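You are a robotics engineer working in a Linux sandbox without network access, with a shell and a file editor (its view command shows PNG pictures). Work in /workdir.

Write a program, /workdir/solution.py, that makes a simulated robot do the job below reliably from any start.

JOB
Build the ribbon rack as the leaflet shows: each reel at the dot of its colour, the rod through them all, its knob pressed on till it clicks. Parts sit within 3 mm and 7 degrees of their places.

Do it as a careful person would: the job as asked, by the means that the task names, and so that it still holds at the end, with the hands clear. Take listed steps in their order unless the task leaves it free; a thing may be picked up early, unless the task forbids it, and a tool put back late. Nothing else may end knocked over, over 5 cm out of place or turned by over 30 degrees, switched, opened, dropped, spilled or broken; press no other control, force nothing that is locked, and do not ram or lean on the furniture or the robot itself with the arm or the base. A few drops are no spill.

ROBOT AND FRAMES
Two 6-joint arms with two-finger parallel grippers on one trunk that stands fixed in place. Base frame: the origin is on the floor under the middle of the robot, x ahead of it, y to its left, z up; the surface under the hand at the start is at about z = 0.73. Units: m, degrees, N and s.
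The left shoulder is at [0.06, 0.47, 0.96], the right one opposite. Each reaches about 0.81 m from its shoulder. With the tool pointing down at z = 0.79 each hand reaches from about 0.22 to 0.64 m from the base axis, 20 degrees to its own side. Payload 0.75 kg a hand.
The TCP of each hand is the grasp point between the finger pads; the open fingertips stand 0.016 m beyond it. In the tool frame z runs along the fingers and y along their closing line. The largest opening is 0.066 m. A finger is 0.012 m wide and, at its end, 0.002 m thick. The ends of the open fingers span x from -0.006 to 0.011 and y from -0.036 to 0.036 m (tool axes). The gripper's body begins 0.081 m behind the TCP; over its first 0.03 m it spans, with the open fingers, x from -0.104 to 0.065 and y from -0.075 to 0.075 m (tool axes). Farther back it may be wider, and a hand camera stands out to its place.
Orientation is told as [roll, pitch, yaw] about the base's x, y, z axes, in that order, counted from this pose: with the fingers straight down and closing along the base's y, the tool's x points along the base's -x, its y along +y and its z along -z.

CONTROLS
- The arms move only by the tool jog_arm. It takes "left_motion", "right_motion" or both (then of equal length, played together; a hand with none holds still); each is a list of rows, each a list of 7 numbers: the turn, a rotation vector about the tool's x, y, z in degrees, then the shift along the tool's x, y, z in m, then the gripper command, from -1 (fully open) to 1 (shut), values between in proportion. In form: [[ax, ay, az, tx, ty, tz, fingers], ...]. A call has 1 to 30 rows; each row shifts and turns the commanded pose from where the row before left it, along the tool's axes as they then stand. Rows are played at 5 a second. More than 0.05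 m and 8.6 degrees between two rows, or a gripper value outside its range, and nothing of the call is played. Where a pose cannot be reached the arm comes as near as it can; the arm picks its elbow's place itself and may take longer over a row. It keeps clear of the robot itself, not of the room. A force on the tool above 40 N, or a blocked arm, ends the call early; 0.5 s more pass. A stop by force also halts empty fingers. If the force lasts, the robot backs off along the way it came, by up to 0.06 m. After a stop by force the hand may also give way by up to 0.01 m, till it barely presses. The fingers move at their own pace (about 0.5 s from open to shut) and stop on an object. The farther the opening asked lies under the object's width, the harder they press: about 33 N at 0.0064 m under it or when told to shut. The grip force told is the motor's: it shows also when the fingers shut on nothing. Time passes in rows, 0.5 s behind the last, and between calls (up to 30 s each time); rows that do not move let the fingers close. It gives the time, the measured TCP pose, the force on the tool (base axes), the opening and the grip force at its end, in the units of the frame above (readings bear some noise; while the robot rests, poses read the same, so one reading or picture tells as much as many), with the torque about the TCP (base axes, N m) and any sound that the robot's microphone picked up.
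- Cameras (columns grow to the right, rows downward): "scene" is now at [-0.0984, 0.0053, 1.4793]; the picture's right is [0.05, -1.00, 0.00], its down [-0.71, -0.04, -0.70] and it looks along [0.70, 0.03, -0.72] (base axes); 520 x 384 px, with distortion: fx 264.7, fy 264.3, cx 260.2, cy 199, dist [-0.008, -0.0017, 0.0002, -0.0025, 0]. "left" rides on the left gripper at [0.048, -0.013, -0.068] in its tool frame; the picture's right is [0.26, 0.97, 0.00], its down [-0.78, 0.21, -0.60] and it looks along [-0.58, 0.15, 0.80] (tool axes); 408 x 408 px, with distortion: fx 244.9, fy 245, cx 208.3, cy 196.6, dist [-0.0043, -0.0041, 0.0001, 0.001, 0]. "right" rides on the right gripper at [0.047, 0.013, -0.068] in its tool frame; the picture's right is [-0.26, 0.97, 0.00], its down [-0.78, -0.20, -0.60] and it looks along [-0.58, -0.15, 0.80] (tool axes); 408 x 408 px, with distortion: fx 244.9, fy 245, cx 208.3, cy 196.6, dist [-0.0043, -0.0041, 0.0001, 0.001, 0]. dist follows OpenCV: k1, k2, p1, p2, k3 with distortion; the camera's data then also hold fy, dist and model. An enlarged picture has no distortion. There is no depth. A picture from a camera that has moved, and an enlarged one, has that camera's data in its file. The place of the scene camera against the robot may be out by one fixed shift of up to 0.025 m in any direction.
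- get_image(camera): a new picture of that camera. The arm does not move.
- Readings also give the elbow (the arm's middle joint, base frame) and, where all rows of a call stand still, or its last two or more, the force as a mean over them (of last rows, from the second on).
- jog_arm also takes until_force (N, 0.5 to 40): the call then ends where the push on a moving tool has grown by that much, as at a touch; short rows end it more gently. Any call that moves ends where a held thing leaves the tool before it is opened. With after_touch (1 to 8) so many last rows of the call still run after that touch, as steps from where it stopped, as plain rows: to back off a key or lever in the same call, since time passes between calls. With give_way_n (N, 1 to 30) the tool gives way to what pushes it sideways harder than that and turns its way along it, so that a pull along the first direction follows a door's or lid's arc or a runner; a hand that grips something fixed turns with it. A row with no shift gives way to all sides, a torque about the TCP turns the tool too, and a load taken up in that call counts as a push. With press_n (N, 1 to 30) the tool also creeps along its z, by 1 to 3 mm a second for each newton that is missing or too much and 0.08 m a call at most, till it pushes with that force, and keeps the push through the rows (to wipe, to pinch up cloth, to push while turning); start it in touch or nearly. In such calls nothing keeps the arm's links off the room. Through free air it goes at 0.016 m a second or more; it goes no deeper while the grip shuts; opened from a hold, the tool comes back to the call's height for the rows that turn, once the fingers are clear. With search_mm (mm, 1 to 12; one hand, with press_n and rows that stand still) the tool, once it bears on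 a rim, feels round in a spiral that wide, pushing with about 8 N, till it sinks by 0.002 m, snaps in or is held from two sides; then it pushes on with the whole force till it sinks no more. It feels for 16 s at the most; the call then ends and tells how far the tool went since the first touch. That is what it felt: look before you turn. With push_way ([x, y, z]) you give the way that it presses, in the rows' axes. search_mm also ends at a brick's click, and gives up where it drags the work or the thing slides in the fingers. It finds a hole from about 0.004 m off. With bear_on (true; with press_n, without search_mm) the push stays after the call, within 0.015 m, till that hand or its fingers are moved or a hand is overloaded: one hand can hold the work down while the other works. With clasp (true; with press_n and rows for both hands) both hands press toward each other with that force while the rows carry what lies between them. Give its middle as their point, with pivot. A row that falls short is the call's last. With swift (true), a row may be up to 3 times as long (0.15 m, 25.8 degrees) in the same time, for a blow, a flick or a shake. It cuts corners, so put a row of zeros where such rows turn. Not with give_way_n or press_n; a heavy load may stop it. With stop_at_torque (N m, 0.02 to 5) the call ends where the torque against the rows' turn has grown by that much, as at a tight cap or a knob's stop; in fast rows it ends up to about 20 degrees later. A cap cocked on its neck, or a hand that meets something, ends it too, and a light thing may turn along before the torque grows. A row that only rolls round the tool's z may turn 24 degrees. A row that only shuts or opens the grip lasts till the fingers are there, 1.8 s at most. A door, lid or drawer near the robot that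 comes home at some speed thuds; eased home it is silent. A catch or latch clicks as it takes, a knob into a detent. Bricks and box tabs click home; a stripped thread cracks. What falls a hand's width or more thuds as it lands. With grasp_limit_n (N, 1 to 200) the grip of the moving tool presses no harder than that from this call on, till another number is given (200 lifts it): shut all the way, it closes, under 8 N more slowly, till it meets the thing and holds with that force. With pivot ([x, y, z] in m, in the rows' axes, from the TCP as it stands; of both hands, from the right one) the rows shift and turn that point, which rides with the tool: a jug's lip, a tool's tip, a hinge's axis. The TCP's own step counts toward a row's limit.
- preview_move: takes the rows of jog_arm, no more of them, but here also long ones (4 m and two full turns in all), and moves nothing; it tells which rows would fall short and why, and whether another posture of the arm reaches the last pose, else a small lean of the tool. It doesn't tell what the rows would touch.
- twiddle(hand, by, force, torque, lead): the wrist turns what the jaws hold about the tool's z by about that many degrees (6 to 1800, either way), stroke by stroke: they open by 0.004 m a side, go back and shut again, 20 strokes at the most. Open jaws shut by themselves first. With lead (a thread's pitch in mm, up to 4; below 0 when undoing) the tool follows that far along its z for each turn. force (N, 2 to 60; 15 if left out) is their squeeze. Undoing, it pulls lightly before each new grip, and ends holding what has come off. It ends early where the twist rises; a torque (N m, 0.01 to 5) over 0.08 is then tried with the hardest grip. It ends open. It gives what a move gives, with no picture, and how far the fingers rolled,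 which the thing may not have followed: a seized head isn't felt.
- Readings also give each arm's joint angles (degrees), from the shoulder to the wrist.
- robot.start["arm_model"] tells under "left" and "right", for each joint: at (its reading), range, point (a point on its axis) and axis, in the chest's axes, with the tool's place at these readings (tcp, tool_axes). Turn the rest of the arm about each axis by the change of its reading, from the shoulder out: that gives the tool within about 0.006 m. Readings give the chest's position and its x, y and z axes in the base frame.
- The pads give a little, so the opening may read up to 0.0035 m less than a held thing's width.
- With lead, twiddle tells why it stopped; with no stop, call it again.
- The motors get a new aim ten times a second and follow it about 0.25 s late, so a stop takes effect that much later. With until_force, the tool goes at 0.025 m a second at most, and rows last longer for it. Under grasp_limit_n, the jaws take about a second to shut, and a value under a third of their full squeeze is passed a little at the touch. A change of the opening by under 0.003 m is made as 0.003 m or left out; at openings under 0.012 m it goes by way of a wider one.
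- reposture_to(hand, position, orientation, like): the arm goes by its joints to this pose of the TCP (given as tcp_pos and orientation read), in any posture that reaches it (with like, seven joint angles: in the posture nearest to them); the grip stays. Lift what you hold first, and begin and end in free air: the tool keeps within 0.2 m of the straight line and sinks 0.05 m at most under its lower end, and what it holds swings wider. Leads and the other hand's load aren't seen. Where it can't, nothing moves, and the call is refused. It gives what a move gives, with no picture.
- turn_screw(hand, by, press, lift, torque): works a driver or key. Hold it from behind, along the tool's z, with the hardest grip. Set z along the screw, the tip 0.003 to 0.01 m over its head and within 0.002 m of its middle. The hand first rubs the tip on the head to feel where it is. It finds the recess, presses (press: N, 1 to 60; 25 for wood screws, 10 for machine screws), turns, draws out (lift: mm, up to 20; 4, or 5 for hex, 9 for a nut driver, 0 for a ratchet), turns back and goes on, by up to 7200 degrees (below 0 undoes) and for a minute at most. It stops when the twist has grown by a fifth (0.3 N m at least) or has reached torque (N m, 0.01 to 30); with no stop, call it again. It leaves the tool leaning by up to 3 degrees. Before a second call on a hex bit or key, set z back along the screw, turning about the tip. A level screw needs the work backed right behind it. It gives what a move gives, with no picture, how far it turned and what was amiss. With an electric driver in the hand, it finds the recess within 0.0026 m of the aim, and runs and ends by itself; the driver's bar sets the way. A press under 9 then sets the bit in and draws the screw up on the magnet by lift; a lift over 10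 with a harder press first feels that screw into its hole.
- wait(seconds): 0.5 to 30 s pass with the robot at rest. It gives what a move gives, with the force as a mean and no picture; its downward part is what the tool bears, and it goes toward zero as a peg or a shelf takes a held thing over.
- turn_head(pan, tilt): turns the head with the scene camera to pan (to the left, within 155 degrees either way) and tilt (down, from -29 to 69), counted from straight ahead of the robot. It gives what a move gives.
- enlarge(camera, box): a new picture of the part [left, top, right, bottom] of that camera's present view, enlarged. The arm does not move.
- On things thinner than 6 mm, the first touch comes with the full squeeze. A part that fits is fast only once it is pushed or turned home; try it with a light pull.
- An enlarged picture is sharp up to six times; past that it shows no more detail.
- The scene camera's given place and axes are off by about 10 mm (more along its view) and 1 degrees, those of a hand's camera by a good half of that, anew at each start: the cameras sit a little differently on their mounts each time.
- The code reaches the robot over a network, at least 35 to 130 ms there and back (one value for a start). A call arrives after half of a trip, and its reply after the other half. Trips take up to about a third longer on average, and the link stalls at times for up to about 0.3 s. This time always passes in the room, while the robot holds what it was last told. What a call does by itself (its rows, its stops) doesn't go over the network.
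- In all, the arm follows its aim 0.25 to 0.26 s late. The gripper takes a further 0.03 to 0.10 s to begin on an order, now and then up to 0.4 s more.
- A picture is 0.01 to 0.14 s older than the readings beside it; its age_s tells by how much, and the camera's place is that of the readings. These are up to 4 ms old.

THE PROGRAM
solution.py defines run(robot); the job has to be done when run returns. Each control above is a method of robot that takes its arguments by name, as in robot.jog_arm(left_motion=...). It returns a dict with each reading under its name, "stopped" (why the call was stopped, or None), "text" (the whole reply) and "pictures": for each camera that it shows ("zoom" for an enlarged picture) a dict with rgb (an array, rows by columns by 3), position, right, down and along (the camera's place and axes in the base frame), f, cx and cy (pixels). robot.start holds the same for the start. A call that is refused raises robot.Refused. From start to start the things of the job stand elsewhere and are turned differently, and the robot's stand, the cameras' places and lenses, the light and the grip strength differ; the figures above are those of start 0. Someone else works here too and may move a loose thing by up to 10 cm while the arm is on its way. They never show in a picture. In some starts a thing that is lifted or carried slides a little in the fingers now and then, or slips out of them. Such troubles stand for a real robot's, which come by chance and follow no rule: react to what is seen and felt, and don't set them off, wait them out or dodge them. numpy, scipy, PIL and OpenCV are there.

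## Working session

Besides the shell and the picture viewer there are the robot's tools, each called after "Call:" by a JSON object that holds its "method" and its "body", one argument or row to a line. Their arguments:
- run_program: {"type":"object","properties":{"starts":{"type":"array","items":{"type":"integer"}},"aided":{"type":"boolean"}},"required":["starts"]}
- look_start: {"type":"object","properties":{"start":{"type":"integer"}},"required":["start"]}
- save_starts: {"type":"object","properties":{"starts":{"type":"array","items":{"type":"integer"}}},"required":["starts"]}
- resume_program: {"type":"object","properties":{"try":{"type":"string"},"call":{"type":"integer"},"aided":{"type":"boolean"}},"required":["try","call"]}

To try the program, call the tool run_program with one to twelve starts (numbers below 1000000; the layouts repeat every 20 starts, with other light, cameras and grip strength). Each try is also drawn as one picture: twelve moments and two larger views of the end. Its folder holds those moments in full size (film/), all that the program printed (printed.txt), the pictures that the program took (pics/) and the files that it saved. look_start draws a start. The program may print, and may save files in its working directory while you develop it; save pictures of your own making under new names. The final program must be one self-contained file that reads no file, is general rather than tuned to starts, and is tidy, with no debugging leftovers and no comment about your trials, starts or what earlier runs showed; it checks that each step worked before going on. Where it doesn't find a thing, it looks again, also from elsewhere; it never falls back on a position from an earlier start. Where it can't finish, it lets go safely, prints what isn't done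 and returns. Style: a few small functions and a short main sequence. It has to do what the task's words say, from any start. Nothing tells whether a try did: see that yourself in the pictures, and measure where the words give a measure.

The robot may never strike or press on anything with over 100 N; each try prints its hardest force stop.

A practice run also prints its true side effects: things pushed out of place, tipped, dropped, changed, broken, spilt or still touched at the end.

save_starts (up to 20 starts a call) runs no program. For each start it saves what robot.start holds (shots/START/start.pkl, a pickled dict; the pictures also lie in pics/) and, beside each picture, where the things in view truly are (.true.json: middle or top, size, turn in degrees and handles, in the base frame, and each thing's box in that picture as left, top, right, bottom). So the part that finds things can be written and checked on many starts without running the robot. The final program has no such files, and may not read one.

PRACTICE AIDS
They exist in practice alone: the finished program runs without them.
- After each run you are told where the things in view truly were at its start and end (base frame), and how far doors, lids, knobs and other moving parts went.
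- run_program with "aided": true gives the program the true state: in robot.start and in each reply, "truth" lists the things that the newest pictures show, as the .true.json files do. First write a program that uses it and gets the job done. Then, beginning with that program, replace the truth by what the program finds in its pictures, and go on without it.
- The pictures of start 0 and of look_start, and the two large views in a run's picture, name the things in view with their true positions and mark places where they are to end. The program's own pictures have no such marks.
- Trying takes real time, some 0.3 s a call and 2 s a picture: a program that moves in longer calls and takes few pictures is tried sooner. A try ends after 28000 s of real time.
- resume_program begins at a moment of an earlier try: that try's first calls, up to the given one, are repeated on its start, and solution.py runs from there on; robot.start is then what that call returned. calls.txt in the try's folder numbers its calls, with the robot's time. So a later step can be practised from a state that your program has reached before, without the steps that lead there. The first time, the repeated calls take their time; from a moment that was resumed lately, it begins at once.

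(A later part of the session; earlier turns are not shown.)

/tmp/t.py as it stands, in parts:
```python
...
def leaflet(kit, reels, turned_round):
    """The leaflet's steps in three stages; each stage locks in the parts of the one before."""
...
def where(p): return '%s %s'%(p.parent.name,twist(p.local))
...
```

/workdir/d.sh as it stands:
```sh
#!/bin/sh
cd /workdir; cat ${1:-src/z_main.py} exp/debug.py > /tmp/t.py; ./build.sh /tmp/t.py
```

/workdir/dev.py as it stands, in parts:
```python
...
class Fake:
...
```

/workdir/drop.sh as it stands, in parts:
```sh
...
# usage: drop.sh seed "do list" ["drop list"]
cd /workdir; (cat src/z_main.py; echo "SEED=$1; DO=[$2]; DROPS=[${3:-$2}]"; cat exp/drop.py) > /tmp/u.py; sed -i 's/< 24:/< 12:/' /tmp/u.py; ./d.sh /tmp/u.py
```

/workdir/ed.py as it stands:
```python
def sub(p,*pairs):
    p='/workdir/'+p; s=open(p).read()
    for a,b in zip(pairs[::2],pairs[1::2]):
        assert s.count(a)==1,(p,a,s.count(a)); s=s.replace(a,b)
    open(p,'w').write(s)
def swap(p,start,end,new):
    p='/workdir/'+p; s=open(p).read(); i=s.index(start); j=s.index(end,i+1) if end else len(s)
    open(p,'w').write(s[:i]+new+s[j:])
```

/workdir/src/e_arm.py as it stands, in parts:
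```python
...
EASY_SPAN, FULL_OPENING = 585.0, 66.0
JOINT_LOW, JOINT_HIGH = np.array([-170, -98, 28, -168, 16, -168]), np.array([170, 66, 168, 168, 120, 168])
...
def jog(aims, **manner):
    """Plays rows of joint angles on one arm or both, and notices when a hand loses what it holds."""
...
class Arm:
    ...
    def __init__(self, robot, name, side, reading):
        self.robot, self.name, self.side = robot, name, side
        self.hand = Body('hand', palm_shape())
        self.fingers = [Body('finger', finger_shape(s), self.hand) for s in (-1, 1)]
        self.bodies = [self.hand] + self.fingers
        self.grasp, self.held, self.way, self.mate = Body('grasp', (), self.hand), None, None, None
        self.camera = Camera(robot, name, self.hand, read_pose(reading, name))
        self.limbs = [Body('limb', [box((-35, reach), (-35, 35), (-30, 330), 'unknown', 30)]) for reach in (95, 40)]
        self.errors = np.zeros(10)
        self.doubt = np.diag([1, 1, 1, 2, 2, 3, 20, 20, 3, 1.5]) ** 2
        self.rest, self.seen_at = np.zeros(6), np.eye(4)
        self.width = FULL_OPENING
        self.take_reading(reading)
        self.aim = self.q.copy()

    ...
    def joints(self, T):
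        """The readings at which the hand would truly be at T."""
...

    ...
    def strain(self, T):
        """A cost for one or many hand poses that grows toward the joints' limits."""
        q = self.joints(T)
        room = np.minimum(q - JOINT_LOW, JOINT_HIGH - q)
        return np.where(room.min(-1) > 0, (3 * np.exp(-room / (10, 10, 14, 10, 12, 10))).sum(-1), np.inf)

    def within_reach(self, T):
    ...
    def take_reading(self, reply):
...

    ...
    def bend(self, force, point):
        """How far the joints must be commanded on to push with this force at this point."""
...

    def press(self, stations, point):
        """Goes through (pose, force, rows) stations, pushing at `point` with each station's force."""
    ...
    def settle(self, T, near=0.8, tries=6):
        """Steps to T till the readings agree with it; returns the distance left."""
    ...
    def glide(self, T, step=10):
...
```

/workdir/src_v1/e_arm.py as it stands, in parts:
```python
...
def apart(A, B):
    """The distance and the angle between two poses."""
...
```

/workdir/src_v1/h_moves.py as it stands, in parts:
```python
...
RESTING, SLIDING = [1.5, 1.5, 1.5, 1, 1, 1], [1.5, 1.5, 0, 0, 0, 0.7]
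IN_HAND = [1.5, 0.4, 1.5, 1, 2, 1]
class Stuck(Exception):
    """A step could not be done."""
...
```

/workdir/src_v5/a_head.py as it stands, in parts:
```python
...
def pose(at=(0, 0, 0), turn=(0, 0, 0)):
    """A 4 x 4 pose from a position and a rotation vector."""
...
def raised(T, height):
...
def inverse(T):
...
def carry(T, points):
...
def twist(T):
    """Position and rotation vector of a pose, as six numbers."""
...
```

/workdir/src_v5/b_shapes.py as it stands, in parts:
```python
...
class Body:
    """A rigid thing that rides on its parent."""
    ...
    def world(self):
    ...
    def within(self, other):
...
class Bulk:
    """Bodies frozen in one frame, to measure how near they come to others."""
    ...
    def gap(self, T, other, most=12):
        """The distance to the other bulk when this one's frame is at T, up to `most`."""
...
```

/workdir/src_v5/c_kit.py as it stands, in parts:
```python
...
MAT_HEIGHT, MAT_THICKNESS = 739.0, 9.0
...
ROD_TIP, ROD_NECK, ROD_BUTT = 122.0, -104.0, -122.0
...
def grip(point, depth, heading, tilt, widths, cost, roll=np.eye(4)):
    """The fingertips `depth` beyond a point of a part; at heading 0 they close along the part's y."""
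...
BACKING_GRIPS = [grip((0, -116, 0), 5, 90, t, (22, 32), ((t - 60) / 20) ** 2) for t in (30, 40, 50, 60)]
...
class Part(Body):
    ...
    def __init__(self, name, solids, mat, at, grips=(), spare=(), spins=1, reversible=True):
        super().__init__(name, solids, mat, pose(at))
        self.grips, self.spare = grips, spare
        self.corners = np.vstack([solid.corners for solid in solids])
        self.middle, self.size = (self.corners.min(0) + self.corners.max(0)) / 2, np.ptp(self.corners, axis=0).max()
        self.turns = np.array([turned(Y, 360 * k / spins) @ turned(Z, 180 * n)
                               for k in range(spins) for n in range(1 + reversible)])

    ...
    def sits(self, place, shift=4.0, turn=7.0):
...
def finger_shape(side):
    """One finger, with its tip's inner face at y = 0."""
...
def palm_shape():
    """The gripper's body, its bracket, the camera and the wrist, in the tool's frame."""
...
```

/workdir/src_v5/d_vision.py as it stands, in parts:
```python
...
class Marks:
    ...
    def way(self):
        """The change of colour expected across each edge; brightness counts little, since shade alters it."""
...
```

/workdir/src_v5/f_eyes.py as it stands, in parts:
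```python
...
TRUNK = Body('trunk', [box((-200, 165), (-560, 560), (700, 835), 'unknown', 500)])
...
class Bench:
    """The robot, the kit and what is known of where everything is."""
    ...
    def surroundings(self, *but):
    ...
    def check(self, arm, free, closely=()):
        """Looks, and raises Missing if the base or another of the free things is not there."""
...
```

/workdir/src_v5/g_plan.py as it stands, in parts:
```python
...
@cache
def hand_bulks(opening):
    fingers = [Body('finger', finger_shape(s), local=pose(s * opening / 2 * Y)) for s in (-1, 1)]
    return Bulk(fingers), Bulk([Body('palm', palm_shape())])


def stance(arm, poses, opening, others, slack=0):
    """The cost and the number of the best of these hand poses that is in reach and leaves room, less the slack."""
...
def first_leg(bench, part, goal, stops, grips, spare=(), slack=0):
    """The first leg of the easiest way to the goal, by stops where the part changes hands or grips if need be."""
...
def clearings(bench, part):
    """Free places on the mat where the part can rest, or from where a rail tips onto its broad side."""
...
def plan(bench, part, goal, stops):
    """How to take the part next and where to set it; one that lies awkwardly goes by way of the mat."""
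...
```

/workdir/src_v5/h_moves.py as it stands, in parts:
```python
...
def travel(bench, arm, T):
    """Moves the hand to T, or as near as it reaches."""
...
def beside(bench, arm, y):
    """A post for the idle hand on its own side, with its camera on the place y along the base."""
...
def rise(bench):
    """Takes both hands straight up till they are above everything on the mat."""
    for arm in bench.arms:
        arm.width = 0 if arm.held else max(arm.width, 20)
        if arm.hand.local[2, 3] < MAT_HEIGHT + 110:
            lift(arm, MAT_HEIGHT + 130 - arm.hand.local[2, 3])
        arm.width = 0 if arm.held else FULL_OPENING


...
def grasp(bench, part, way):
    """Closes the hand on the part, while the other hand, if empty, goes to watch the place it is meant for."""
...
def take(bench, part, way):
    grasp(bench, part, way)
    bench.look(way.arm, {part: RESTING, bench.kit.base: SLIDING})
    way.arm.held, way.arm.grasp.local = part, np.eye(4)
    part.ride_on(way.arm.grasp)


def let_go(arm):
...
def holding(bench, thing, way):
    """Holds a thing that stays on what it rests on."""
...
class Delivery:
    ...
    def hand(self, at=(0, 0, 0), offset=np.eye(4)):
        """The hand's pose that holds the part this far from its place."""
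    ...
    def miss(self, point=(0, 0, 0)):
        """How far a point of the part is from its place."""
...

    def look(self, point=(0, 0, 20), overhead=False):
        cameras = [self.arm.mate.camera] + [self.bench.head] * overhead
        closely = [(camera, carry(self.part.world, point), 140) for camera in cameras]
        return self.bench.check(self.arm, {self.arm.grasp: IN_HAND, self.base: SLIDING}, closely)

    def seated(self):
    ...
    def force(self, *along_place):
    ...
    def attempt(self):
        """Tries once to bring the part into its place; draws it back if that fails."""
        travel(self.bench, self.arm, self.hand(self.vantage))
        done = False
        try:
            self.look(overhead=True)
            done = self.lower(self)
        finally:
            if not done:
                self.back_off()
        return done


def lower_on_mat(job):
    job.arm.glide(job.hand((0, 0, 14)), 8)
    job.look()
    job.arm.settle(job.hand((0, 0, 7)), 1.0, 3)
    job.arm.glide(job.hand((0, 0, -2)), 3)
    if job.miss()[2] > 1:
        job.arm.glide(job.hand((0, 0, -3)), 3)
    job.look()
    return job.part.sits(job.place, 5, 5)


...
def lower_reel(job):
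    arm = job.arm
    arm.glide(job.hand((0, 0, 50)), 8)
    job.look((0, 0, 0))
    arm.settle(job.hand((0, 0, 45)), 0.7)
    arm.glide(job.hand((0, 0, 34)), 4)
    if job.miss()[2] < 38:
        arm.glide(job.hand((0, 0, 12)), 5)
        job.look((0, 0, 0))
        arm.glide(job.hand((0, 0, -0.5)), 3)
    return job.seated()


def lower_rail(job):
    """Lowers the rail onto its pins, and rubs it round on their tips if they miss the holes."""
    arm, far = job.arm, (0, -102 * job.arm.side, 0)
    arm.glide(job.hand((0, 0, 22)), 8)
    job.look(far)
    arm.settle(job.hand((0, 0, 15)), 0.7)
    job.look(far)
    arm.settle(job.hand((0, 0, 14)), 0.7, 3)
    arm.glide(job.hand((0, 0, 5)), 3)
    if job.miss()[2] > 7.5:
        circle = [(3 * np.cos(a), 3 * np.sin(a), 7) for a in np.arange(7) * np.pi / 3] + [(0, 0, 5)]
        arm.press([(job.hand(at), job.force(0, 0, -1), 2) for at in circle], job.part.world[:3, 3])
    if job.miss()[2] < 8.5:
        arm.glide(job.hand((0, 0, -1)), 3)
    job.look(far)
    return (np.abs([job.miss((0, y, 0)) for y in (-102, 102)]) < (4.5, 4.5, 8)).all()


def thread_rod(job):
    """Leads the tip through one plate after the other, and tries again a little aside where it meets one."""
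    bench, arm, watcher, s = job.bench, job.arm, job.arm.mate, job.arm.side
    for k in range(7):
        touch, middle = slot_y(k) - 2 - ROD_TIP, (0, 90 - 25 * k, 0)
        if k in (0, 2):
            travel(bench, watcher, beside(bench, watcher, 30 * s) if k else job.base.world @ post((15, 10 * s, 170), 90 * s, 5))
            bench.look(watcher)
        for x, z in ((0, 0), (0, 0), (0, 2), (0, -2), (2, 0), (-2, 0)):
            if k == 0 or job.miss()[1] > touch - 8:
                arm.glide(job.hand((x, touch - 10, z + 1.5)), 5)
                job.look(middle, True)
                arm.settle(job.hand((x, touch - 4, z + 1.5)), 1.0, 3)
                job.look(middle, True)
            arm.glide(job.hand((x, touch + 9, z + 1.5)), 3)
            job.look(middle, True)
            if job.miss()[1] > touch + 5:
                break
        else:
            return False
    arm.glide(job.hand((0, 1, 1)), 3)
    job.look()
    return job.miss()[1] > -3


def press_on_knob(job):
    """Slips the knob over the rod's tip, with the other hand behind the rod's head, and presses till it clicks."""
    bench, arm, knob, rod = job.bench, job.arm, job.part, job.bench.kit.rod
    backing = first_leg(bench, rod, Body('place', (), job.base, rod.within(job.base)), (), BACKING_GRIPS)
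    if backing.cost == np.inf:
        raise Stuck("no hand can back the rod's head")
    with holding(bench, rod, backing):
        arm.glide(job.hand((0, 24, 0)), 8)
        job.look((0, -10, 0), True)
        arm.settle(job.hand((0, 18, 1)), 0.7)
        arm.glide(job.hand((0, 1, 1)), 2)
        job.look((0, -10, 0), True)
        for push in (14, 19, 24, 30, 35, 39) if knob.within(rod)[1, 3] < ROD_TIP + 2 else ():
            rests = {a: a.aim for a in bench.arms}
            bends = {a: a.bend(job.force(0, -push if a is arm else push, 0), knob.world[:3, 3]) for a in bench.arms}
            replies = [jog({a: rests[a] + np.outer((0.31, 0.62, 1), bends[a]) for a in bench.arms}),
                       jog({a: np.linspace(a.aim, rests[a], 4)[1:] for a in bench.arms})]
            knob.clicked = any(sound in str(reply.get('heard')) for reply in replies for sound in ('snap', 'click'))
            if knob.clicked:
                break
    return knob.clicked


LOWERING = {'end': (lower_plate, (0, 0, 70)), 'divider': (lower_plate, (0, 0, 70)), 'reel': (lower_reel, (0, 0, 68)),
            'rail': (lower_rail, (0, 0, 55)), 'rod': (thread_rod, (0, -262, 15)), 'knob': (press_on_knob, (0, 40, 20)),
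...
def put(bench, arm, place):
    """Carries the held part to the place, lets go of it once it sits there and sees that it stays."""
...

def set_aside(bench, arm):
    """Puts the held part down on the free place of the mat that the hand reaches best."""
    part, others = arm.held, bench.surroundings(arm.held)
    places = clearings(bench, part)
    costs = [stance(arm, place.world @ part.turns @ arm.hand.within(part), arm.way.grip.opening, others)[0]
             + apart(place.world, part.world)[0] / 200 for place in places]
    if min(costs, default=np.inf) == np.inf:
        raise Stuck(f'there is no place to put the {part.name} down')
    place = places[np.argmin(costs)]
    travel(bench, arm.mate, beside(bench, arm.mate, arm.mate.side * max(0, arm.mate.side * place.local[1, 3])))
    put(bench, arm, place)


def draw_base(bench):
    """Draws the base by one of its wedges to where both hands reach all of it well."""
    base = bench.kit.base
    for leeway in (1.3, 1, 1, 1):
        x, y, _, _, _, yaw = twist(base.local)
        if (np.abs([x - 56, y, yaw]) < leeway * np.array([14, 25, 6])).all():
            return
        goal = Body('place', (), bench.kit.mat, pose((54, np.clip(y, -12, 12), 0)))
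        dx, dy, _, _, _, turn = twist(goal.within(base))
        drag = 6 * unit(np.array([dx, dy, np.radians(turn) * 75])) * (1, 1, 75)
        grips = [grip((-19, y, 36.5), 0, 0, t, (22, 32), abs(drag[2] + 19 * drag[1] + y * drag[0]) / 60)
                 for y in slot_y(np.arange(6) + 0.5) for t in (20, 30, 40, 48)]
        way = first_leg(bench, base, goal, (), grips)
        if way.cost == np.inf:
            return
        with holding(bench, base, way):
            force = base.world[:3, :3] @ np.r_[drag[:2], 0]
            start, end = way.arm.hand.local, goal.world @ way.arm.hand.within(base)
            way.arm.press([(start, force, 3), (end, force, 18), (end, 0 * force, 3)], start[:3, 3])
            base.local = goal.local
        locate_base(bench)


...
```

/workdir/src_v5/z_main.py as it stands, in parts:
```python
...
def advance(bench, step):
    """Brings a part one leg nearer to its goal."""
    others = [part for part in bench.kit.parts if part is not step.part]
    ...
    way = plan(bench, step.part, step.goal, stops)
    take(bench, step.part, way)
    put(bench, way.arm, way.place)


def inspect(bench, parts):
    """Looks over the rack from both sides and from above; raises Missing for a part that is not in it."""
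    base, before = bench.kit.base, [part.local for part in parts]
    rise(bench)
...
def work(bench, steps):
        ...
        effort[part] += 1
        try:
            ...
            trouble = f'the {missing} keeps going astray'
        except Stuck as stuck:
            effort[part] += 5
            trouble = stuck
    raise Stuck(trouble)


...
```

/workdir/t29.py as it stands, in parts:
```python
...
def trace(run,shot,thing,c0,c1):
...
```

```bash
cd /workdir && python3 - <<'EOF'
from ed import *
sub('src/e_arm.py',
'''        self.width = FULL_OPENING
        self.take_reading(reading)''','''        self.width, self.setbacks = FULL_OPENING, []
        self.take_reading(reading)''',
'''        """A cost for one or many hand poses that grows toward the joints' limits."""
        q = self.joints(T)
        room = np.minimum(q - JOINT_LOW, JOINT_HIGH - q)
        return np.where(room.min(-1) > 0, (3 * np.exp(-room / (10, 10, 14, 10, 12, 10))).sum(-1), np.inf)
''','''        """Costs for many hand poses, which grow toward the joints' limits and near poses where the hand got stuck."""
        q = self.joints(T)
        room = np.minimum(q - JOINT_LOW, JOINT_HIGH - q)
        costs = np.where(room.min(-1) > 0, (3 * np.exp(-room / (10, 10, 14, 10, 12, 10))).sum(-1), np.inf)
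        for near in (inverse(setback) @ T for setback in self.setbacks):
            costs += 4 * (np.linalg.norm(near[:, :3, 3], axis=1) < 95) * (np.trace(near, axis1=1, axis2=2) > 3.8)
        return costs
''')
sub('src/g_plan.py',
'''def hand_bulks(opening):
    fingers = [Body('finger', finger_shape(s), local=pose(s * opening / 2 * Y)) for s in (-1, 1)]
    return Bulk(fingers), Bulk([Body('palm', palm_shape())])
''','''def hand_bulks(opening):
    """The fingers, and the palm both at a grip and drawn back from it."""
    fingers = [Body('finger', finger_shape(s), local=pose(s * opening / 2 * Y)) for s in (-1, 1)]
    return Bulk(fingers), Bulk([Body('palm', palm_shape(), local=pose(-way * Z)) for way in (0, 35)])
''')
sub('src/h_moves.py',
'''    way.arm.held, way.arm.grasp.local = part, np.eye(4)
''','''    way.arm.held, way.arm.grasp.local = part, np.eye(4)
    part.last_place = Body('place', (), part.parent, part.local)
''',
'''    def look(self, point=(0, 0, 20), overhead=False):
        cameras = [self.arm.mate.camera] + [self.bench.head] * overhead
        closely = [(camera, carry(self.part.world, point), 140) for camera in cameras]
        return self.bench.check(self.arm, {self.arm.grasp: IN_HAND, self.base: SLIDING}, closely)
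''','''    def look(self, point=(0, 0, 20), *overhead):
        """Looks with the hand, with the other hand at a point of the part, and with the head at any further ones."""
        sights = [(self.arm.mate.camera, point)] + [(self.bench.head, at) for at in overhead]
        closely = [(camera, carry(self.part.world, at), 140) for camera, at in sights]
        return self.bench.check(self.arm, {self.arm.grasp: IN_HAND, self.base: SLIDING}, closely)

    def set_down(self, depth):
        """Lowers the part onto its seat, and a little more if the joints have stuck short of it."""
        self.arm.glide(self.hand((0, 0, -depth)), 3)
        if self.miss()[2] > 1:
            self.arm.glide(self.hand((0, 0, -depth - 1)), 3)
''',
'''            self.look(overhead=True)
''','''            self.look(*[(0, 0, 20)] * 2)
''',
'''    job.arm.glide(job.hand((0, 0, -2)), 3)
    if job.miss()[2] > 1:
        job.arm.glide(job.hand((0, 0, -3)), 3)
''','''    job.set_down(2)
''',
'''        arm.glide(job.hand((0, 0, -0.5)), 3)
''','''        job.set_down(0.5)
''',
'''                job.look(middle, True)
                arm.settle(job.hand((x, touch - 4, z + 1.5)), 1.0, 3)
                job.look(middle, True)
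            arm.glide(job.hand((x, touch + 9, z + 1.5)), 3)
            job.look(middle, True)
''','''                job.look(middle, middle)
                arm.settle(job.hand((x, touch - 4, z + 1.5)), 1.0, 3)
                job.look(middle, middle)
            arm.glide(job.hand((x, touch + 9, z + 1.5)), 3)
            job.look(middle, middle)
''')
swap('src/h_moves.py','def lower_rail','def thread_rod','''def lower_rail(job):
    """Lowers the rail onto its pins, and rubs it about on their tips if they miss the holes."""
    arm, (near, far) = job.arm, np.outer((102, -102), job.arm.side * Y)
    arm.glide(job.hand((0, 0, 22)), 8)
    job.look(far, near, far)
    arm.settle(job.hand((0, 0, 15)), 0.7)
    job.look(far, near, far)
    arm.settle(job.hand((0, 0, 14)), 0.7, 3)
    arm.glide(job.hand((0, 0, 5)), 3)
    for stroke in ((0, 4), (0, -4)), ((2.5, -3), (2.5, 3)), ((-2.5, 3), (-2.5, -3)):
        if job.miss()[2] > 7.5:
            stations = [job.hand((x, y, 7)) for x, y in stroke] + [job.hand((0, 0, 5))]
            arm.press([(T, job.force(0, 0, -1), 3) for T in stations], job.part.world[:3, 3])
    if job.miss()[2] < 8.5:
        job.set_down(1)
    job.look(far, near, far)
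    return (np.abs([job.miss(near), job.miss(far)]) < (4.5, 4.5, 8)).all()


''')
swap('src/h_moves.py','def press_on_knob','LOWERING =','''def squeeze(arm, force, point):
    """Pushes briefly with this force, against the other hand; returns whether something was heard to snap home."""
    rests = {a: a.aim for a in (arm, arm.mate)}
    bends = {arm: arm.bend(force, point), arm.mate: arm.mate.bend(-force, point)}
    replies = [jog({a: rests[a] + np.outer((0.25, 0.5, 0.75, 1, 1), bends[a]) for a in rests}, swift=True),
               jog({a: np.linspace(a.aim, rests[a], 6)[1:] for a in rests})]
    return any(sound in str(reply.get('heard')) for reply in replies for sound in ('snap', 'click'))


def press_on_knob(job):
    """Slips the knob over the rod's tip, with the other hand behind the rod's head, and presses till it clicks."""
    bench, arm, knob, rod, mouth = job.bench, job.arm, job.part, job.bench.kit.rod, (0, -10, 0)
    backing = first_leg(bench, rod, Body('place', (), job.base, rod.within(job.base)), (), BACKING_GRIPS)
    if backing.cost == np.inf:
        raise Stuck("no hand can back the rod's head")
    with holding(bench, rod, backing):
        arm.glide(job.hand((0, 24, 0)), 8)
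        job.look(mouth, mouth)
        arm.settle(job.hand((0, 18, 1)), 0.7)
        arm.glide(job.hand((0, 1, 1)), 2)
        job.look(mouth, mouth)
        if knob.within(rod)[1, 3] < ROD_TIP + 2:
            knob.clicked = any(squeeze(arm, job.force(0, -push, 0), knob.world[:3, 3]) for push in (14, 19, 24, 29, 34, 38, 42))
    return knob.clicked


''')
swap('src/h_moves.py','def set_aside','def draw_base','''def set_aside(bench, arm):
    """Puts the held part down on the free place of the mat that the hand reaches best, or else where it was."""
    part, others = arm.held, bench.surroundings(arm.held)
    places = clearings(bench, part)
    costs = [stance(arm, place.world @ part.turns @ arm.hand.within(part), arm.way.grip.opening, others)[0]
             + apart(place.world, part.world)[0] / 200 for place in places]
    place = places[np.argmin(costs)] if min(costs, default=np.inf) < np.inf else part.last_place
    y = place.within(bench.kit.base)[1, 3]
    travel(bench, arm.mate, beside(bench, arm.mate, max(0, y, key=lambda y: y * arm.mate.side)))
    put(bench, arm, place)


def leave(bench, arm):
    """Lowers the held part straight onto whatever is under it and lets go."""
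    load, others, T = Bulk(arm.bodies + [arm.held], arm.hand.local), bench.surroundings(arm.held), arm.hand.local
    while load.gap(T, others) > 1 and T[2, 3] > MAT_HEIGHT:
        T = raised(T, -2)
    arm.glide(T, 4)
    let_go(arm)


''')
sub('src/z_main.py',
'''        except Stuck as stuck:
            effort[part] += 5
''','''        except Stuck as stuck:
            for arm in bench.arms:
                arm.setbacks.append(arm.hand.local)
            effort[part] += 5
''',
'''    for arm in bench.arms:
        with suppress(Stuck, Missing):
            if arm.held:
                set_aside(bench, arm)
''','''    for put_down, arm in product((set_aside, leave), bench.arms):
        with suppress(Stuck, Missing):
            if arm.held:
                put_down(bench, arm)
''',
'''    put(bench, way.arm, way.place)

''','''    put(bench, way.arm, way.place)
    if way.place is step.goal:
        for arm in bench.arms:
            arm.setbacks.clear()

''')
EOF
grep -n "strain(" src/*.py; cat t24.py | head -40; cat t28.py; cat dev.py | head -70
```

```text
src/e_arm.py:104:    def strain(self, T):
src/g_plan.py:16:    costs = np.where(poses[:, 2, 2] < -0.2, arm.strain(poses), np.inf) + 0.5 * np.abs(poses[:, 2, 1])
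from dev import *
import time
mats=pickle.load(open('mats.pkl','rb')); rng=np.random.default_rng(1)
def drop(part,x,y,R):
    T=turned(Z,rng.uniform(0,360))@R; m=carry(T,part.middle); part.parent=b.kit.mat; part.local=pose((x-m[0],y-m[1],-carry(T,part.corners)[:,2].min()))@T
I,FX,FY=np.eye(4),turned(X,90),turned(Y,90)
for idx,R,region in ((0,FX,(-130,60,-400,-140)),(2,FX,(-60,140,-400,-140)),(0,I,(-130,60,-400,-140)),(7,FX,(-130,140,140,400)),(7,I,(-130,140,140,400)),(13,I,(-130,0,-300,0)),(14,I,(-130,100,140,300)),(14,FX,(-130,100,140,300)),(15,I,(-150,-30,-100,100)),(15,FY,(-150,-30,-100,100))):
  for trial in range(int(sys.argv[1]) if len(sys.argv)>1 else 3):
    n=rng.integers(20); b=Bench(Fake(n)); kit=b.kit; kit.mat.local=mats[n][0]; kit.base.local=pose((58,0,0))
    steps=sum(leaflet(kit,[kit.reels[k] for k in (4,0,5,2,3,1)],False),[])
    for s in steps[:idx]: s.part.parent,s.part.local=kit.base,s.goal.local
    step=steps[idx]; part=step.part
    for _ in range(500):
        drop(part,rng.uniform(*region[:2]),rng.uniform(*region[2:]),R)
        if Bulk([part]).gap(np.eye(4),b.surroundings(part,kit.mat,kit.table))>1: break
    t=time.time(); legs='%s n%d %s: '%(part.name,n,twist(part.local).round(0))
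    for _ in range(6):
        stops=[p for p in step.stops if not any(q.sits(p,8,180) for q in kit.parts if q is not part)]
        try: w=plan(b,part,step.goal,stops)
        except Stuck: legs+='XXXX'; break
        legs+='%.0f %s a%d t%d>%d %s | '%(w.cost,w.arm.name[0],w.grip.across,np.degrees(np.arccos(-(part.world@w.turn@w.grip.pose)[2,2]*.9999)),np.degrees(np.arccos(-w.landing[2,2]*.9999)),w.place.parent.name[0]+str(w.place.local[:2,3].round(0)))
        part.parent,part.local=w.place.parent,w.place.local
        if part.sits(step.goal): break
    print(legs,'%.0fs'%(time.time()-t),flush=True)
from dev import *
import time
mats=pickle.load(open('mats.pkl','rb'))
for n in (1,3,19,0,9,11,17):
    b=Bench(Fake(n)); kit=b.kit; kit.mat.local=mats[n][0]; kit.base.local=pose((56,8*np.sign(mats[n][1][1,3]),0)); t=time.time()
    st=leaflet(kit,[kit.reels[k] for k in (4,0,5,2,3,1)][::-1],True)
    for s in st[0]: s.part.parent,s.part.local=kit.base,s.goal.local
    for step in st[1]+st[2][:1]:
        part=step.part; legs='%d %s: '%(n,part.name)
        for _ in range(5):
            try: w=plan(b,part,step.goal,step.stops)
            except Stuck: legs+='XXXX'; break
            H=part.world@w.turn@w.grip.pose
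            legs+='%.0f %s a%d t%d>%d %s q%s>%s| '%(w.cost,w.arm.name[0],w.grip.across,np.degrees(np.arccos(-H[2,2]*.9999)),np.degrees(np.arccos(-w.landing[2,2]*.9999)),w.place.parent.name[0]+str(twist(w.place.local)[[0,1,3,5]].round(0)),w.arm.joints(H).round(0)[2:],w.arm.joints(w.landing).round(0)[2:])
            part.parent,part.local=w.place.parent,w.place.local
            if part.sits(step.goal): break
        print(legs.replace('.',''),'%.0fs'%(time.time()-t))
import sys,pickle,glob,os
for f in sorted(glob.glob('/workdir/src/[a-z]_*.py')): exec(compile(open(f).read(),f,'exec'))
from stitch import stitch
DBG=[]
def campose(p):
    T=np.eye(4); R=np.c_[p['right'],p['down'],p['along']]; u,_,v=np.linalg.svd(R); T[:3,:3]=u@v; T[:3,3]=np.array(p['position'])*1000; return T
def overlay(m,sc=1,found=True):
    im=cv2.resize(m.view.rgb.astype(np.uint8),None,fx=sc,fy=sc,interpolation=cv2.INTER_CUBIC)
    px=m.view.project(m.in_camera())
    ok=(m.weight>0.1)&(np.abs(m.misses())<1.2) if hasattr(m,'found') else np.ones(len(px),bool)
    for p,g in zip(px,ok):
        cv2.circle(im,tuple(np.round(((p+0.5)*sc-0.5)*16).astype(int)),14,(0,255,0) if g else (255,0,255),-1,cv2.LINE_AA,4)
    return im
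def save(name,ims,cols=2):
    h=max(i.shape[0] for i in ims); w=max(i.shape[1] for i in ims); rows=(len(ims)+cols-1)//cols
    M=np.zeros((h*rows,w*cols,3),np.uint8)
    for k,i in enumerate(ims): M[(k//cols)*h:(k//cols)*h+i.shape[0],(k%cols)*w:(k%cols)*w+i.shape[1]]=i
    cv2.imwrite(name,M[...,::-1])
np.set_printoptions(precision=2,suppress=True,linewidth=170)
def plot(series,w=520,h=170,title=''):
    """series: list of (x,y,colour,line)"""
    im=np.full((h,w,3),255,np.uint8)
    xs=np.concatenate([np.asarray(s[0],float) for s in series]); ys=np.concatenate([np.asarray(s[1],float) for s in series])
    x0,x1,y0,y1=np.nanmin(xs),np.nanmax(xs),np.nanmin(ys),np.nanmax(ys)
    P=lambda x,y:(int(45+(x-x0)/(x1-x0+1e-9)*(w-55)),int(h-18-(y-y0)/(y1-y0+1e-9)*(h-28)))
    if y0<0<y1: cv2.line(im,P(x0,0),P(x1,0),(200,200,200))
    if x0<0<x1: cv2.line(im,P(0,y0),P(0,y1),(200,200,200))
    for x,y,c,l in series:
        p=[P(a,b) for a,b in zip(x,y) if np.isfinite(b)]
        if l: cv2.polylines(im,[np.array(p)],False,c,1,cv2.LINE_AA)
        else:
            for q in p: cv2.circle(im,q,2,c,-1)
    for t,q in (('%.2f'%y1,(0,12)),('%.2f'%y0,(0,h-18)),('%.1f'%x0,(45,h-3)),('%.1f'%x1,(w-45,h-3)),(title,(w//2,12))): cv2.putText(im,t,q,0,0.38,(0,0,0))
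    cv2.rectangle(im,(0,0),(w-1,h-1),(180,180,180)); return im
import json,re
def loadpic(f):
    j=json.load(open(f[:-4]+'.json')); j['rgb']=cv2.imread(f)[...,::-1].copy(); return j
class Fake:
    def __init__(s,n=0): s.start=pickle.load(open('/workdir/shots/%d/start.pkl'%n,'rb'))
    def enlarge(s,camera,box):
        p=s.start['pictures'][camera]; v=View(p,None); k=408/(box[2]-box[0])
        rgb=cv2.resize(v.rgb[box[1]:box[3],box[0]:box[2]],(408,408),interpolation=cv2.INTER_CUBIC).clip(0,255)
        return dict(pictures=dict(zoom=dict(rgb=rgb,f=v.f*k,cx=(p['cx']-box[0]+0.5)*k-0.5,cy=(p['cy']-box[1]+0.5)*k-0.5)))
    def wait(s,**k): return s.start
    def get_image(s,camera): return s.start
def every(b): return [b.kit.table]+b.kit.things+[x for a in b.arms for x in a.bodies+a.limbs]+[b.head]+[x for a in b.arms for x in (a.camera,a.grasp)]
OLD='unknown mat wood slot white brown steel black hole dot red pink yellow green blue purple'.split()
@cache
def states(run):
    f=open(glob.glob(f'/workdir/runs/{run}*/states.pkl')[0],'rb'); out={}
    while True:
        try: s=pickle.load(f); out[s['n']]=s
        except EOFError: return out
def replay(run,n,when='pre',b=None):
    s=states(run)[n]; b=b or Bench(Fake()); E=every(b); old=len(E)!=len(s['pre'])
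    if old: E.remove(b.kit.holders)
    else:
        b.lost=[E[k] for k in s['lost']]
        for a,e in zip(b.arms,s['errors']): a.errors=e.copy()
    for x,T,p,ps in zip(E,s[when],s['parent'],s['paints']):
        x.local=T.copy(); x.parent=E[p] if p>=0 else None
        if len(ps)==len(x.solids) and x.name!='knob':
            for so,q in zip(x.solids,ps): so.paint=PAINT_NAMES.index(OLD[q]) if old else q
    for a,h in zip(b.arms,s['held']): a.held=E[h] if h>=0 else None
    fs=sorted(glob.glob(glob.glob(f'/workdir/runs/{run}*')[0]+'/pics/*.png'),key=lambda f:int(re.findall(r'\d+',os.path.basename(f))[0]))
    first=[k for k,f in enumerate(fs[:8]) if 'left' in f and 'right' in fs[k+1] and 'scene' in fs[k+2]][0]
    cams={c.name:c for c in (b.head,b.left.camera,b.right.camera)}
    b.views=[View(loadpic(fs[first+s['pic']+k]),cams[c]) for k,c in enumerate(s['cams'])]
    return b,(b.left if s['arm']=='left' else b.right),{E[k]:v for k,v in s['free'].items()},s
```

```bash
cd /workdir && python3 - <<'EOF'
from ed import *
sub('src/c_kit.py','        self.grips, self.spare = grips, spare\n','        self.grips, self.spare, self.last_place = grips, spare, None\n')
EOF
cat > t53.py <<'EOF'
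from dev import *
import time
from multiprocessing import Pool
mats=pickle.load(open('mats.pkl','rb'))
def one(n):
    rev=n in (1,3,19)
    b=Bench(Fake(n)); kit=b.kit; kit.mat.local=mats[n][0]; kit.base.local=pose((56,8*np.sign(mats[n][1][1,3]),0)); t=time.time()
    reels=[kit.reels[k] for k in (4,0,5,2,3,1)]
    out='%d mat %s: '%(n,twist(kit.mat.local)[[0,1,5]].round(0)); tr=Bulk([TRUNK])
    for step in sum(leaflet(kit,reels[::-1] if rev else reels,rev),[]):
        part=step.part; out+=' '+part.name[:3]
        for _ in range(5):
            stops=[p for p in step.stops if not any(q.sits(p,8,180) for q in kit.parts if q is not part)]
            try: w=plan(b,part,step.goal,stops)
            except Stuck: out+='XXXX'; break
            H=part.world@w.turn@w.grip.pose; f,p=hand_bulks(w.grip.opening)
            g=min(min(x.gap(T,tr,30) for x in (f,p)) for T in (H,w.landing))
            out+='%s%.0f%s%s'%(w.arm.name[0].upper(),w.cost,'m'*(w.place.parent is kit.mat),'(T%.0f)'%g if g<22 else '')
            part.parent,part.local=w.place.parent,w.place.local
            if part.sits(step.goal): break
    return out+' %.0fs'%(time.time()-t)
with Pool(4) as p:
    for o in p.imap(one,range(20)): print(o,flush=True)
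EOF
nproc; OMP_NUM_THREADS=1 OPENBLAS_NUM_THREADS=1 timeout 550 python3 t53.py
```

```text
2
0 mat [475.  -1.   0.]:  endR11L5 endR6 divR11L5 divR11L5 divR7 divR6 divR5 reeL10R5 reeL6 reeL5 reeL4 reeL4 reeL3 rodR3 knoL4 raiL8 raiR5 18s
1 mat [412. -11.   0.]:  endR8L4 endR5 divR8L4 divR5 divR5 divR5 divR4 reeL6 reeL5 reeL3 reeL3 reeL3 reeL3 rodR7mL3 knoL14mL8m(T16)R3(T13) raiL6 raiR4 32s
2 mat [410.  -9.   1.]:  endR8L3 endR5 divR8L3 divR5 divR5 divR5 divR4 reeL6 reeL4 reeL3 reeL3 reeL3 reeL2 rodR3 knoL5 raiL6 raiR4 16s
3 mat [ 466. -116.   -0.]:  endR7 endR5 divR5 divR4 divR4 divR4 divR4 reeL10R3 reeL12R4 reeL9R4 reeL10R4 reeL7 reeL6 rodR11mL5 knoL11m(T10)R4 raiR5 raiR4 25s
4 mat [401.  -9.  -0.]:  endR8L3 endR5 divR7L3 divR5 divR5 divR5 divR4 reeL6 reeL4 reeL3 reeL3 reeL3 reeL2 rodR3 knoL5 raiL6 raiR4(T19) 11s
5 mat [432. -21.   2.]:  endR9L3 endR5 divR9L3 divR5 divR5 divR4 divR4 reeL7R4 reeL5 reeL4 reeL3 reeL3 reeL3 rodR3 knoL5 raiR7 raiR4 13s
6 mat [430. -55.  -0.]:  endR9L4 endR5 divR5 divR5 divR4 divR4 divR4 reeL7R4 reeL7R4 reeL5 reeL4 reeL4 reeL3 rodR3 knoL5 raiR6 raiR4 15s
7 mat [414. -49.   0.]:  endR9L4 endR5 divR5 divR5 divR4 divR4 divR4 reeL7R3 reeL7 reeL4 reeL4 reeL3 reeL3 rodR3 knoL5 raiR5 raiR4 13s
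8 mat [465.  -4.   0.]:  endR10L5 endR5 divR10L5 divR10L5 divR6 divR6 divR5 reeL8 reeL6 reeL5 reeL4 reeL4 reeL3 rodR3 knoL4 raiL7 raiR5 12s
9 mat [470.  63.   1.]:  endR10L5 endR5 divR10L5 divR10L5 divR11L5 divR11L5 divR7 reeL5 reeL4 reeL3 reeL3 reeL3 reeL2 rodR4 knoL4 raiL6 raiL4 9s
10 mat [413. -14.   0.]:  endR8L4 endR5 divR8L4 divR5 divR5 divR5 divR4 reeL6 reeL5 reeL3 reeL3 reeL3 reeL3 rodR3 knoL5 raiL6 raiR4 12s
11 mat [ 464. -112.   -2.]:  endR8 endR5 divR5 divR4 divR4 divR4 divR4 reeL10R4 reeR6 reeL10R4 reeL9 reeL7 reeL5 rodR3 knoL5 raiR6 raiR4 11s
12 mat [414.  22.  -0.]:  endR8L4 endR4 divR8L4 divR8L4 divR6 divR5 divR5 reeL5 reeL4 reeL3 reeL3 reeL3 reeL2 rodR3 knoL5 raiL6 raiL4 12s
13 mat [475. -40.   1.]:  endR11L5 endR5 divR11L5 divR6 divR6 divR5 divR4 reeL10R5 reeL10R6 reeL6 reeL5 reeL4 reeL3 rodR3 knoL4 raiR7 raiR4 15s
14 mat [429. -49.   0.]:  endR9L4 endR5 divR5 divR5 divR5 divR4 divR4 reeL7R4 reeL7 reeL5 reeL4 reeL4 reeL3 rodR3 knoL5 raiR6 raiR4 13s
15 mat [470. -54.   0.]:  endR12L6 endR5 divR7 divR6 divR5 divR4 divR4 reeL9R5 reeL9R5 reeL7 reeL5 reeL5 reeL4 rodR3 knoL4 raiR7 raiR4 15s
16 mat [408. -50.   1.]:  endR8L4 endR5 divR5 divR5 divR4 divR4 divR4 reeL7R3 reeL6 reeL4 reeL4 reeL3 reeL3 rodR3 knoL5 raiR5 raiR4 13s
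17 mat [442.  55.   1.]:  endR9L4 endR5 divR9L4 divR9L4 divR9L4 divR6 divR6 reeL4 reeL3 reeL3 reeL3 reeL3 reeL2 rodR3 knoL5 raiL6 raiL4 9s
18 mat [417.  -2.  -0.]:  endR8L3 endR5 divR8L3 divR6 divR5 divR5 divR4 reeL6 reeL4 reeL3 reeL3 reeL3 reeL2 rodR3 knoL5 raiL6 raiR4 6s
19 mat [476.  57.   0.]:  endR10L5 endR5 divR11L5 divR11L5 divR11L5 divR12L6 divR7 reeL5 reeL5 reeL3 reeL3 reeL3 reeL3 rodL7mL3 knoL11mR5 raiL7 raiL5 6s
```

```bash
cd /workdir
./d.sh
```

```text
(no output)
```

Call:
{"method": "run_program", "body": {
  "starts": [59,101,52,55]
}}

```text
start 59: the program ran to its end; ended at 1418 s after 1042 calls; force stops 0; side effects: none; picture: runs/038_start59/film.png
truly, at the start (base frame, m): ribbon rack base middle [0.549, 0.09, 0.759], turned 102.0 degrees; rack end middle [0.409, -0.196, 0.766], turned -89.0 degrees; rack end middle [0.41, -0.286, 0.766], turned -89.0 degrees; rack divider middle [0.573, -0.143, 0.766], turned -89.0 degrees; rack divider middle [0.573, -0.191, 0.766], turned -89.0 degrees; rack divider middle [0.574, -0.239, 0.766], turned -89.0 degrees; rack divider middle [0.575, -0.287, 0.766], turned -89.0 degrees; rack divider middle [0.575, -0.335, 0.766], turned -89.0 degrees; ribbon reel middle [0.431, 0.36, 0.767], turned 1.0 degrees; ribbon reel middle [0.557, 0.286, 0.767], turned 1.0 degrees; ribbon reel middle [0.43, 0.435, 0.767], turned 1.0 degrees; ribbon reel middle [0.555, 0.436, 0.767], turned 1.0 degrees; ribbon reel middle [0.432, 0.285, 0.767], turned 1.0 degrees; ribbon reel middle [0.556, 0.361, 0.767], turned 1.0 degrees; reel rod middle [0.424, 0.054, 0.755], turned -179.0 degrees; guide rail middle [0.377, 0.054, 0.75], turned -89.0 degrees
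truly, at the end (base frame, m): ribbon rack base middle [0.53, 0.077, 0.759], turned 95.0 degrees; rack end middle [0.522, 0.178, 0.786], turned -85.0 degrees; rack end middle [0.539, -0.025, 0.786], turned 95.0 degrees; rack divider middle [0.525, 0.145, 0.786], turned -85.0 degrees; rack divider middle [0.528, 0.11, 0.786], turned -85.0 degrees; rack divider middle [0.531, 0.077, 0.786], turned -85.0 degrees; rack divider middle [0.533, 0.043, 0.786], turned -85.0 degrees; rack divider middle [0.536, 0.009, 0.786], turned -85.0 degrees; ribbon reel middle [0.538, -0.009, 0.799], turned 5.0 degrees; ribbon reel middle [0.535, 0.024, 0.799], turned 5.0 degrees; ribbon reel middle [0.533, 0.058, 0.799], turned -175.0 degrees; ribbon reel middle [0.529, 0.094, 0.799], turned 5.0 degrees; ribbon reel middle [0.526, 0.127, 0.799], turned 5.0 degrees; ribbon reel middle [0.523, 0.16, 0.799], turned 5.0 degrees; reel rod middle [0.531, 0.078, 0.798], turned -175.0 degrees; guide rail middle [0.581, 0.08, 0.787], turned -85.0 degrees

start 101: the program ran to its end; ended at 1274 s after 959 calls; force stops 0; side effects: none; picture: runs/038_start101/film.png
truly, at the start (base frame, m): ribbon rack base middle [0.501, 0.017, 0.759], turned 76.0 degrees; rack end middle [0.346, -0.265, 0.766], turned -90.0 degrees; rack end middle [0.346, -0.355, 0.766], turned -90.0 degrees; rack divider middle [0.511, -0.214, 0.766], turned -90.0 degrees; rack divider middle [0.511, -0.262, 0.766], turned -90.0 degrees; rack divider middle [0.511, -0.31, 0.766], turned -90.0 degrees; rack divider middle [0.511, -0.358, 0.766], turned -90.0 degrees; rack divider middle [0.511, -0.406, 0.766], turned -90.0 degrees; ribbon reel middle [0.373, 0.291, 0.767], turned 0.0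 degrees; ribbon reel middle [0.498, 0.216, 0.767], turned 0.0 degrees; ribbon reel middle [0.372, 0.366, 0.767], turned 0.0 degrees; ribbon reel middle [0.497, 0.366, 0.767], turned 0.0 degrees; ribbon reel middle [0.373, 0.216, 0.767], turned 0.0 degrees; ribbon reel middle [0.498, 0.291, 0.767], turned 0.0 degrees; reel rod middle [0.364, -0.015, 0.755], turned -180.0 degrees; guide rail middle [0.317, -0.015, 0.75], turned -90.0 degrees
truly, at the end (base frame, m): ribbon rack base middle [0.461, -0.008, 0.759], turned 90.0 degrees; rack end middle [0.462, 0.094, 0.786], turned -90.0 degrees; rack end middle [0.46, -0.11, 0.786], turned -89.0 degrees; rack divider middle [0.462, 0.06, 0.786], turned -90.0 degrees; rack divider middle [0.462, 0.026, 0.786], turned -90.0 degrees; rack divider middle [0.461, -0.008, 0.786], turned -90.0 degrees; rack divider middle [0.461, -0.042, 0.786], turned -90.0 degrees; rack divider middle [0.461, -0.076, 0.786], turned -90.0 degrees; ribbon reel middle [0.461, -0.095, 0.799], turned 0.0 degrees; ribbon reel middle [0.46, -0.059, 0.799], turned 0.0 degrees; ribbon reel middle [0.46, -0.025, 0.799], turned 0.0 degrees; ribbon reel middle [0.462, 0.009, 0.799], turned 0.0 degrees; ribbon reel middle [0.462, 0.043, 0.799], turned 0.0 degrees; ribbon reel middle [0.461, 0.076, 0.799], turned 0.0 degrees; reel rod middle [0.462, -0.007, 0.798], turned 179.0 degrees; guide rail middle [0.511, -0.007, 0.787], turned -90.0 degrees

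start 52: the program ran to its end; ended at 811 s after 536 calls; force stops 0; side effects: none; picture: runs/038_start52/film.png
truly, at the start (base frame, m): ribbon rack base middle [0.504, 0.026, 0.759], turned -103.0 degrees; rack end middle [0.339, -0.226, 0.766], turned -91.0 degrees; rack end middle [0.338, -0.316, 0.766], turned -91.0 degrees; rack divider middle [0.505, -0.179, 0.766], turned -91.0 degrees; rack divider middle [0.505, -0.227, 0.766], turned -91.0 degrees; rack divider middle [0.504, -0.275, 0.766], turned -91.0 degrees; rack divider middle [0.503, -0.323, 0.766], turned -91.0 degrees; rack divider middle [0.502, -0.371, 0.766], turned -91.0 degrees; ribbon reel middle [0.378, 0.329, 0.767], turned -1.0 degrees; ribbon reel middle [0.501, 0.252, 0.767], turned -1.0 degrees; ribbon reel middle [0.379, 0.403, 0.767], turned -1.0 degrees; ribbon reel middle [0.504, 0.401, 0.767], turned -1.0 degrees; ribbon reel middle [0.376, 0.254, 0.767], turned -1.0 degrees; ribbon reel middle [0.503, 0.327, 0.767], turned -1.0 degrees; reel rod middle [0.362, 0.023, 0.755], turned 179.0 degrees; guide rail middle [0.316, 0.024, 0.75], turned -91.0 degrees
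truly, at the end (base frame, m): ribbon rack base middle [0.48, 0.066, 0.759], turned -101.0 degrees; rack end middle [0.34, -0.226, 0.766], turned -91.0 degrees; rack end middle [0.338, -0.316, 0.766], turned -91.0 degrees; rack divider middle [0.505, -0.178, 0.766], turned -91.0 degrees; rack divider middle [0.505, -0.226, 0.766], turned -91.0 degrees; rack divider middle [0.504, -0.274, 0.766], turned -91.0 degrees; rack divider middle [0.503, -0.322, 0.766], turned -91.0 degrees; rack divider middle [0.502, -0.37, 0.766], turned -91.0 degrees; ribbon reel middle [0.378, 0.329, 0.767], turned -1.0 degrees; ribbon reel middle [0.501, 0.252, 0.767], turned -1.0 degrees; ribbon reel middle [0.379, 0.404, 0.767], turned -1.0 degrees; ribbon reel middle [0.504, 0.402, 0.767], turned -1.0 degrees; ribbon reel middle [0.376, 0.254, 0.767], turned -1.0 degrees; ribbon reel middle [0.503, 0.327, 0.767], turned -1.0 degrees; reel rod middle [0.362, 0.023, 0.755], turned 179.0 degrees; guide rail middle [0.315, 0.025, 0.75], turned -91.0 degrees
Stopped: the base keeps going astray. Not in place: 2 x end, 5 x divider, 6 x reel, 1 x rod, 1 x knob, 2 x rail

start 55: the program ran to its end; ended at 216 s after 117 calls; force stops 0; side effects: none; picture: runs/038_start55/film.png
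truly, at the start (base frame, m): ribbon rack base middle [0.553, -0.004, 0.759], turned -87.0 degrees; rack end middle [0.403, -0.303, 0.766], turned -89.0 degrees; rack end middle [0.404, -0.393, 0.766], turned -89.0 degrees; rack divider middle [0.568, -0.251, 0.766], turned -89.0 degrees; rack divider middle [0.568, -0.299, 0.766], turned -89.0 degrees; rack divider middle [0.569, -0.347, 0.766], turned -89.0 degrees; rack divider middle [0.569, -0.395, 0.766], turned -89.0 degrees; rack divider middle [0.57, -0.443, 0.766], turned -89.0 degrees; ribbon reel middle [0.426, 0.252, 0.767], turned 1.0 degrees; ribbon reel middle [0.552, 0.179, 0.767], turned 1.0 degrees; ribbon reel middle [0.425, 0.327, 0.767], turned 1.0 degrees; ribbon reel middle [0.55, 0.328, 0.767], turned 1.0 degrees; ribbon reel middle [0.427, 0.177, 0.767], turned 1.0 degrees; ribbon reel middle [0.551, 0.253, 0.767], turned 1.0 degrees; reel rod middle [0.419, -0.054, 0.755], turned -179.0 degrees; guide rail middle [0.372, -0.054, 0.75], turned -89.0 degrees
truly, at the end (base frame, m): ribbon rack base middle [0.524, -0.039, 0.759], turned -89.0 degrees; rack end middle [0.568, 0.054, 0.777], turned -179.0 degrees; rack end middle [0.404, -0.393, 0.766], turned -89.0 degrees; rack divider middle [0.567, -0.251, 0.766], turned -89.0 degrees; rack divider middle [0.568, -0.299, 0.766], turned -89.0 degrees; rack divider middle [0.569, -0.347, 0.766], turned -89.0 degrees; rack divider middle [0.569, -0.395, 0.766], turned -89.0 degrees; rack divider middle [0.57, -0.443, 0.766], turned -89.0 degrees; ribbon reel middle [0.426, 0.252, 0.767], turned 1.0 degrees; ribbon reel middle [0.552, 0.178, 0.767], turned 1.0 degrees; ribbon reel middle [0.425, 0.327, 0.767], turned 1.0 degrees; ribbon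 reel middle [0.55, 0.328, 0.767], turned 1.0 degrees; ribbon reel middle [0.427, 0.177, 0.767], turned 1.0 degrees; ribbon reel middle [0.551, 0.253, 0.767], turned 1.0 degrees; reel rod middle [0.419, -0.054, 0.755], turned -179.0 degrees; guide rail middle [0.372, -0.054, 0.75], turned -89.0 degrees
Stopped: no hand can bring the end to its place. Not in place: 2 x end, 5 x divider, 6 x reel, 1 x rod, 1 x knob, 2 x rail
```

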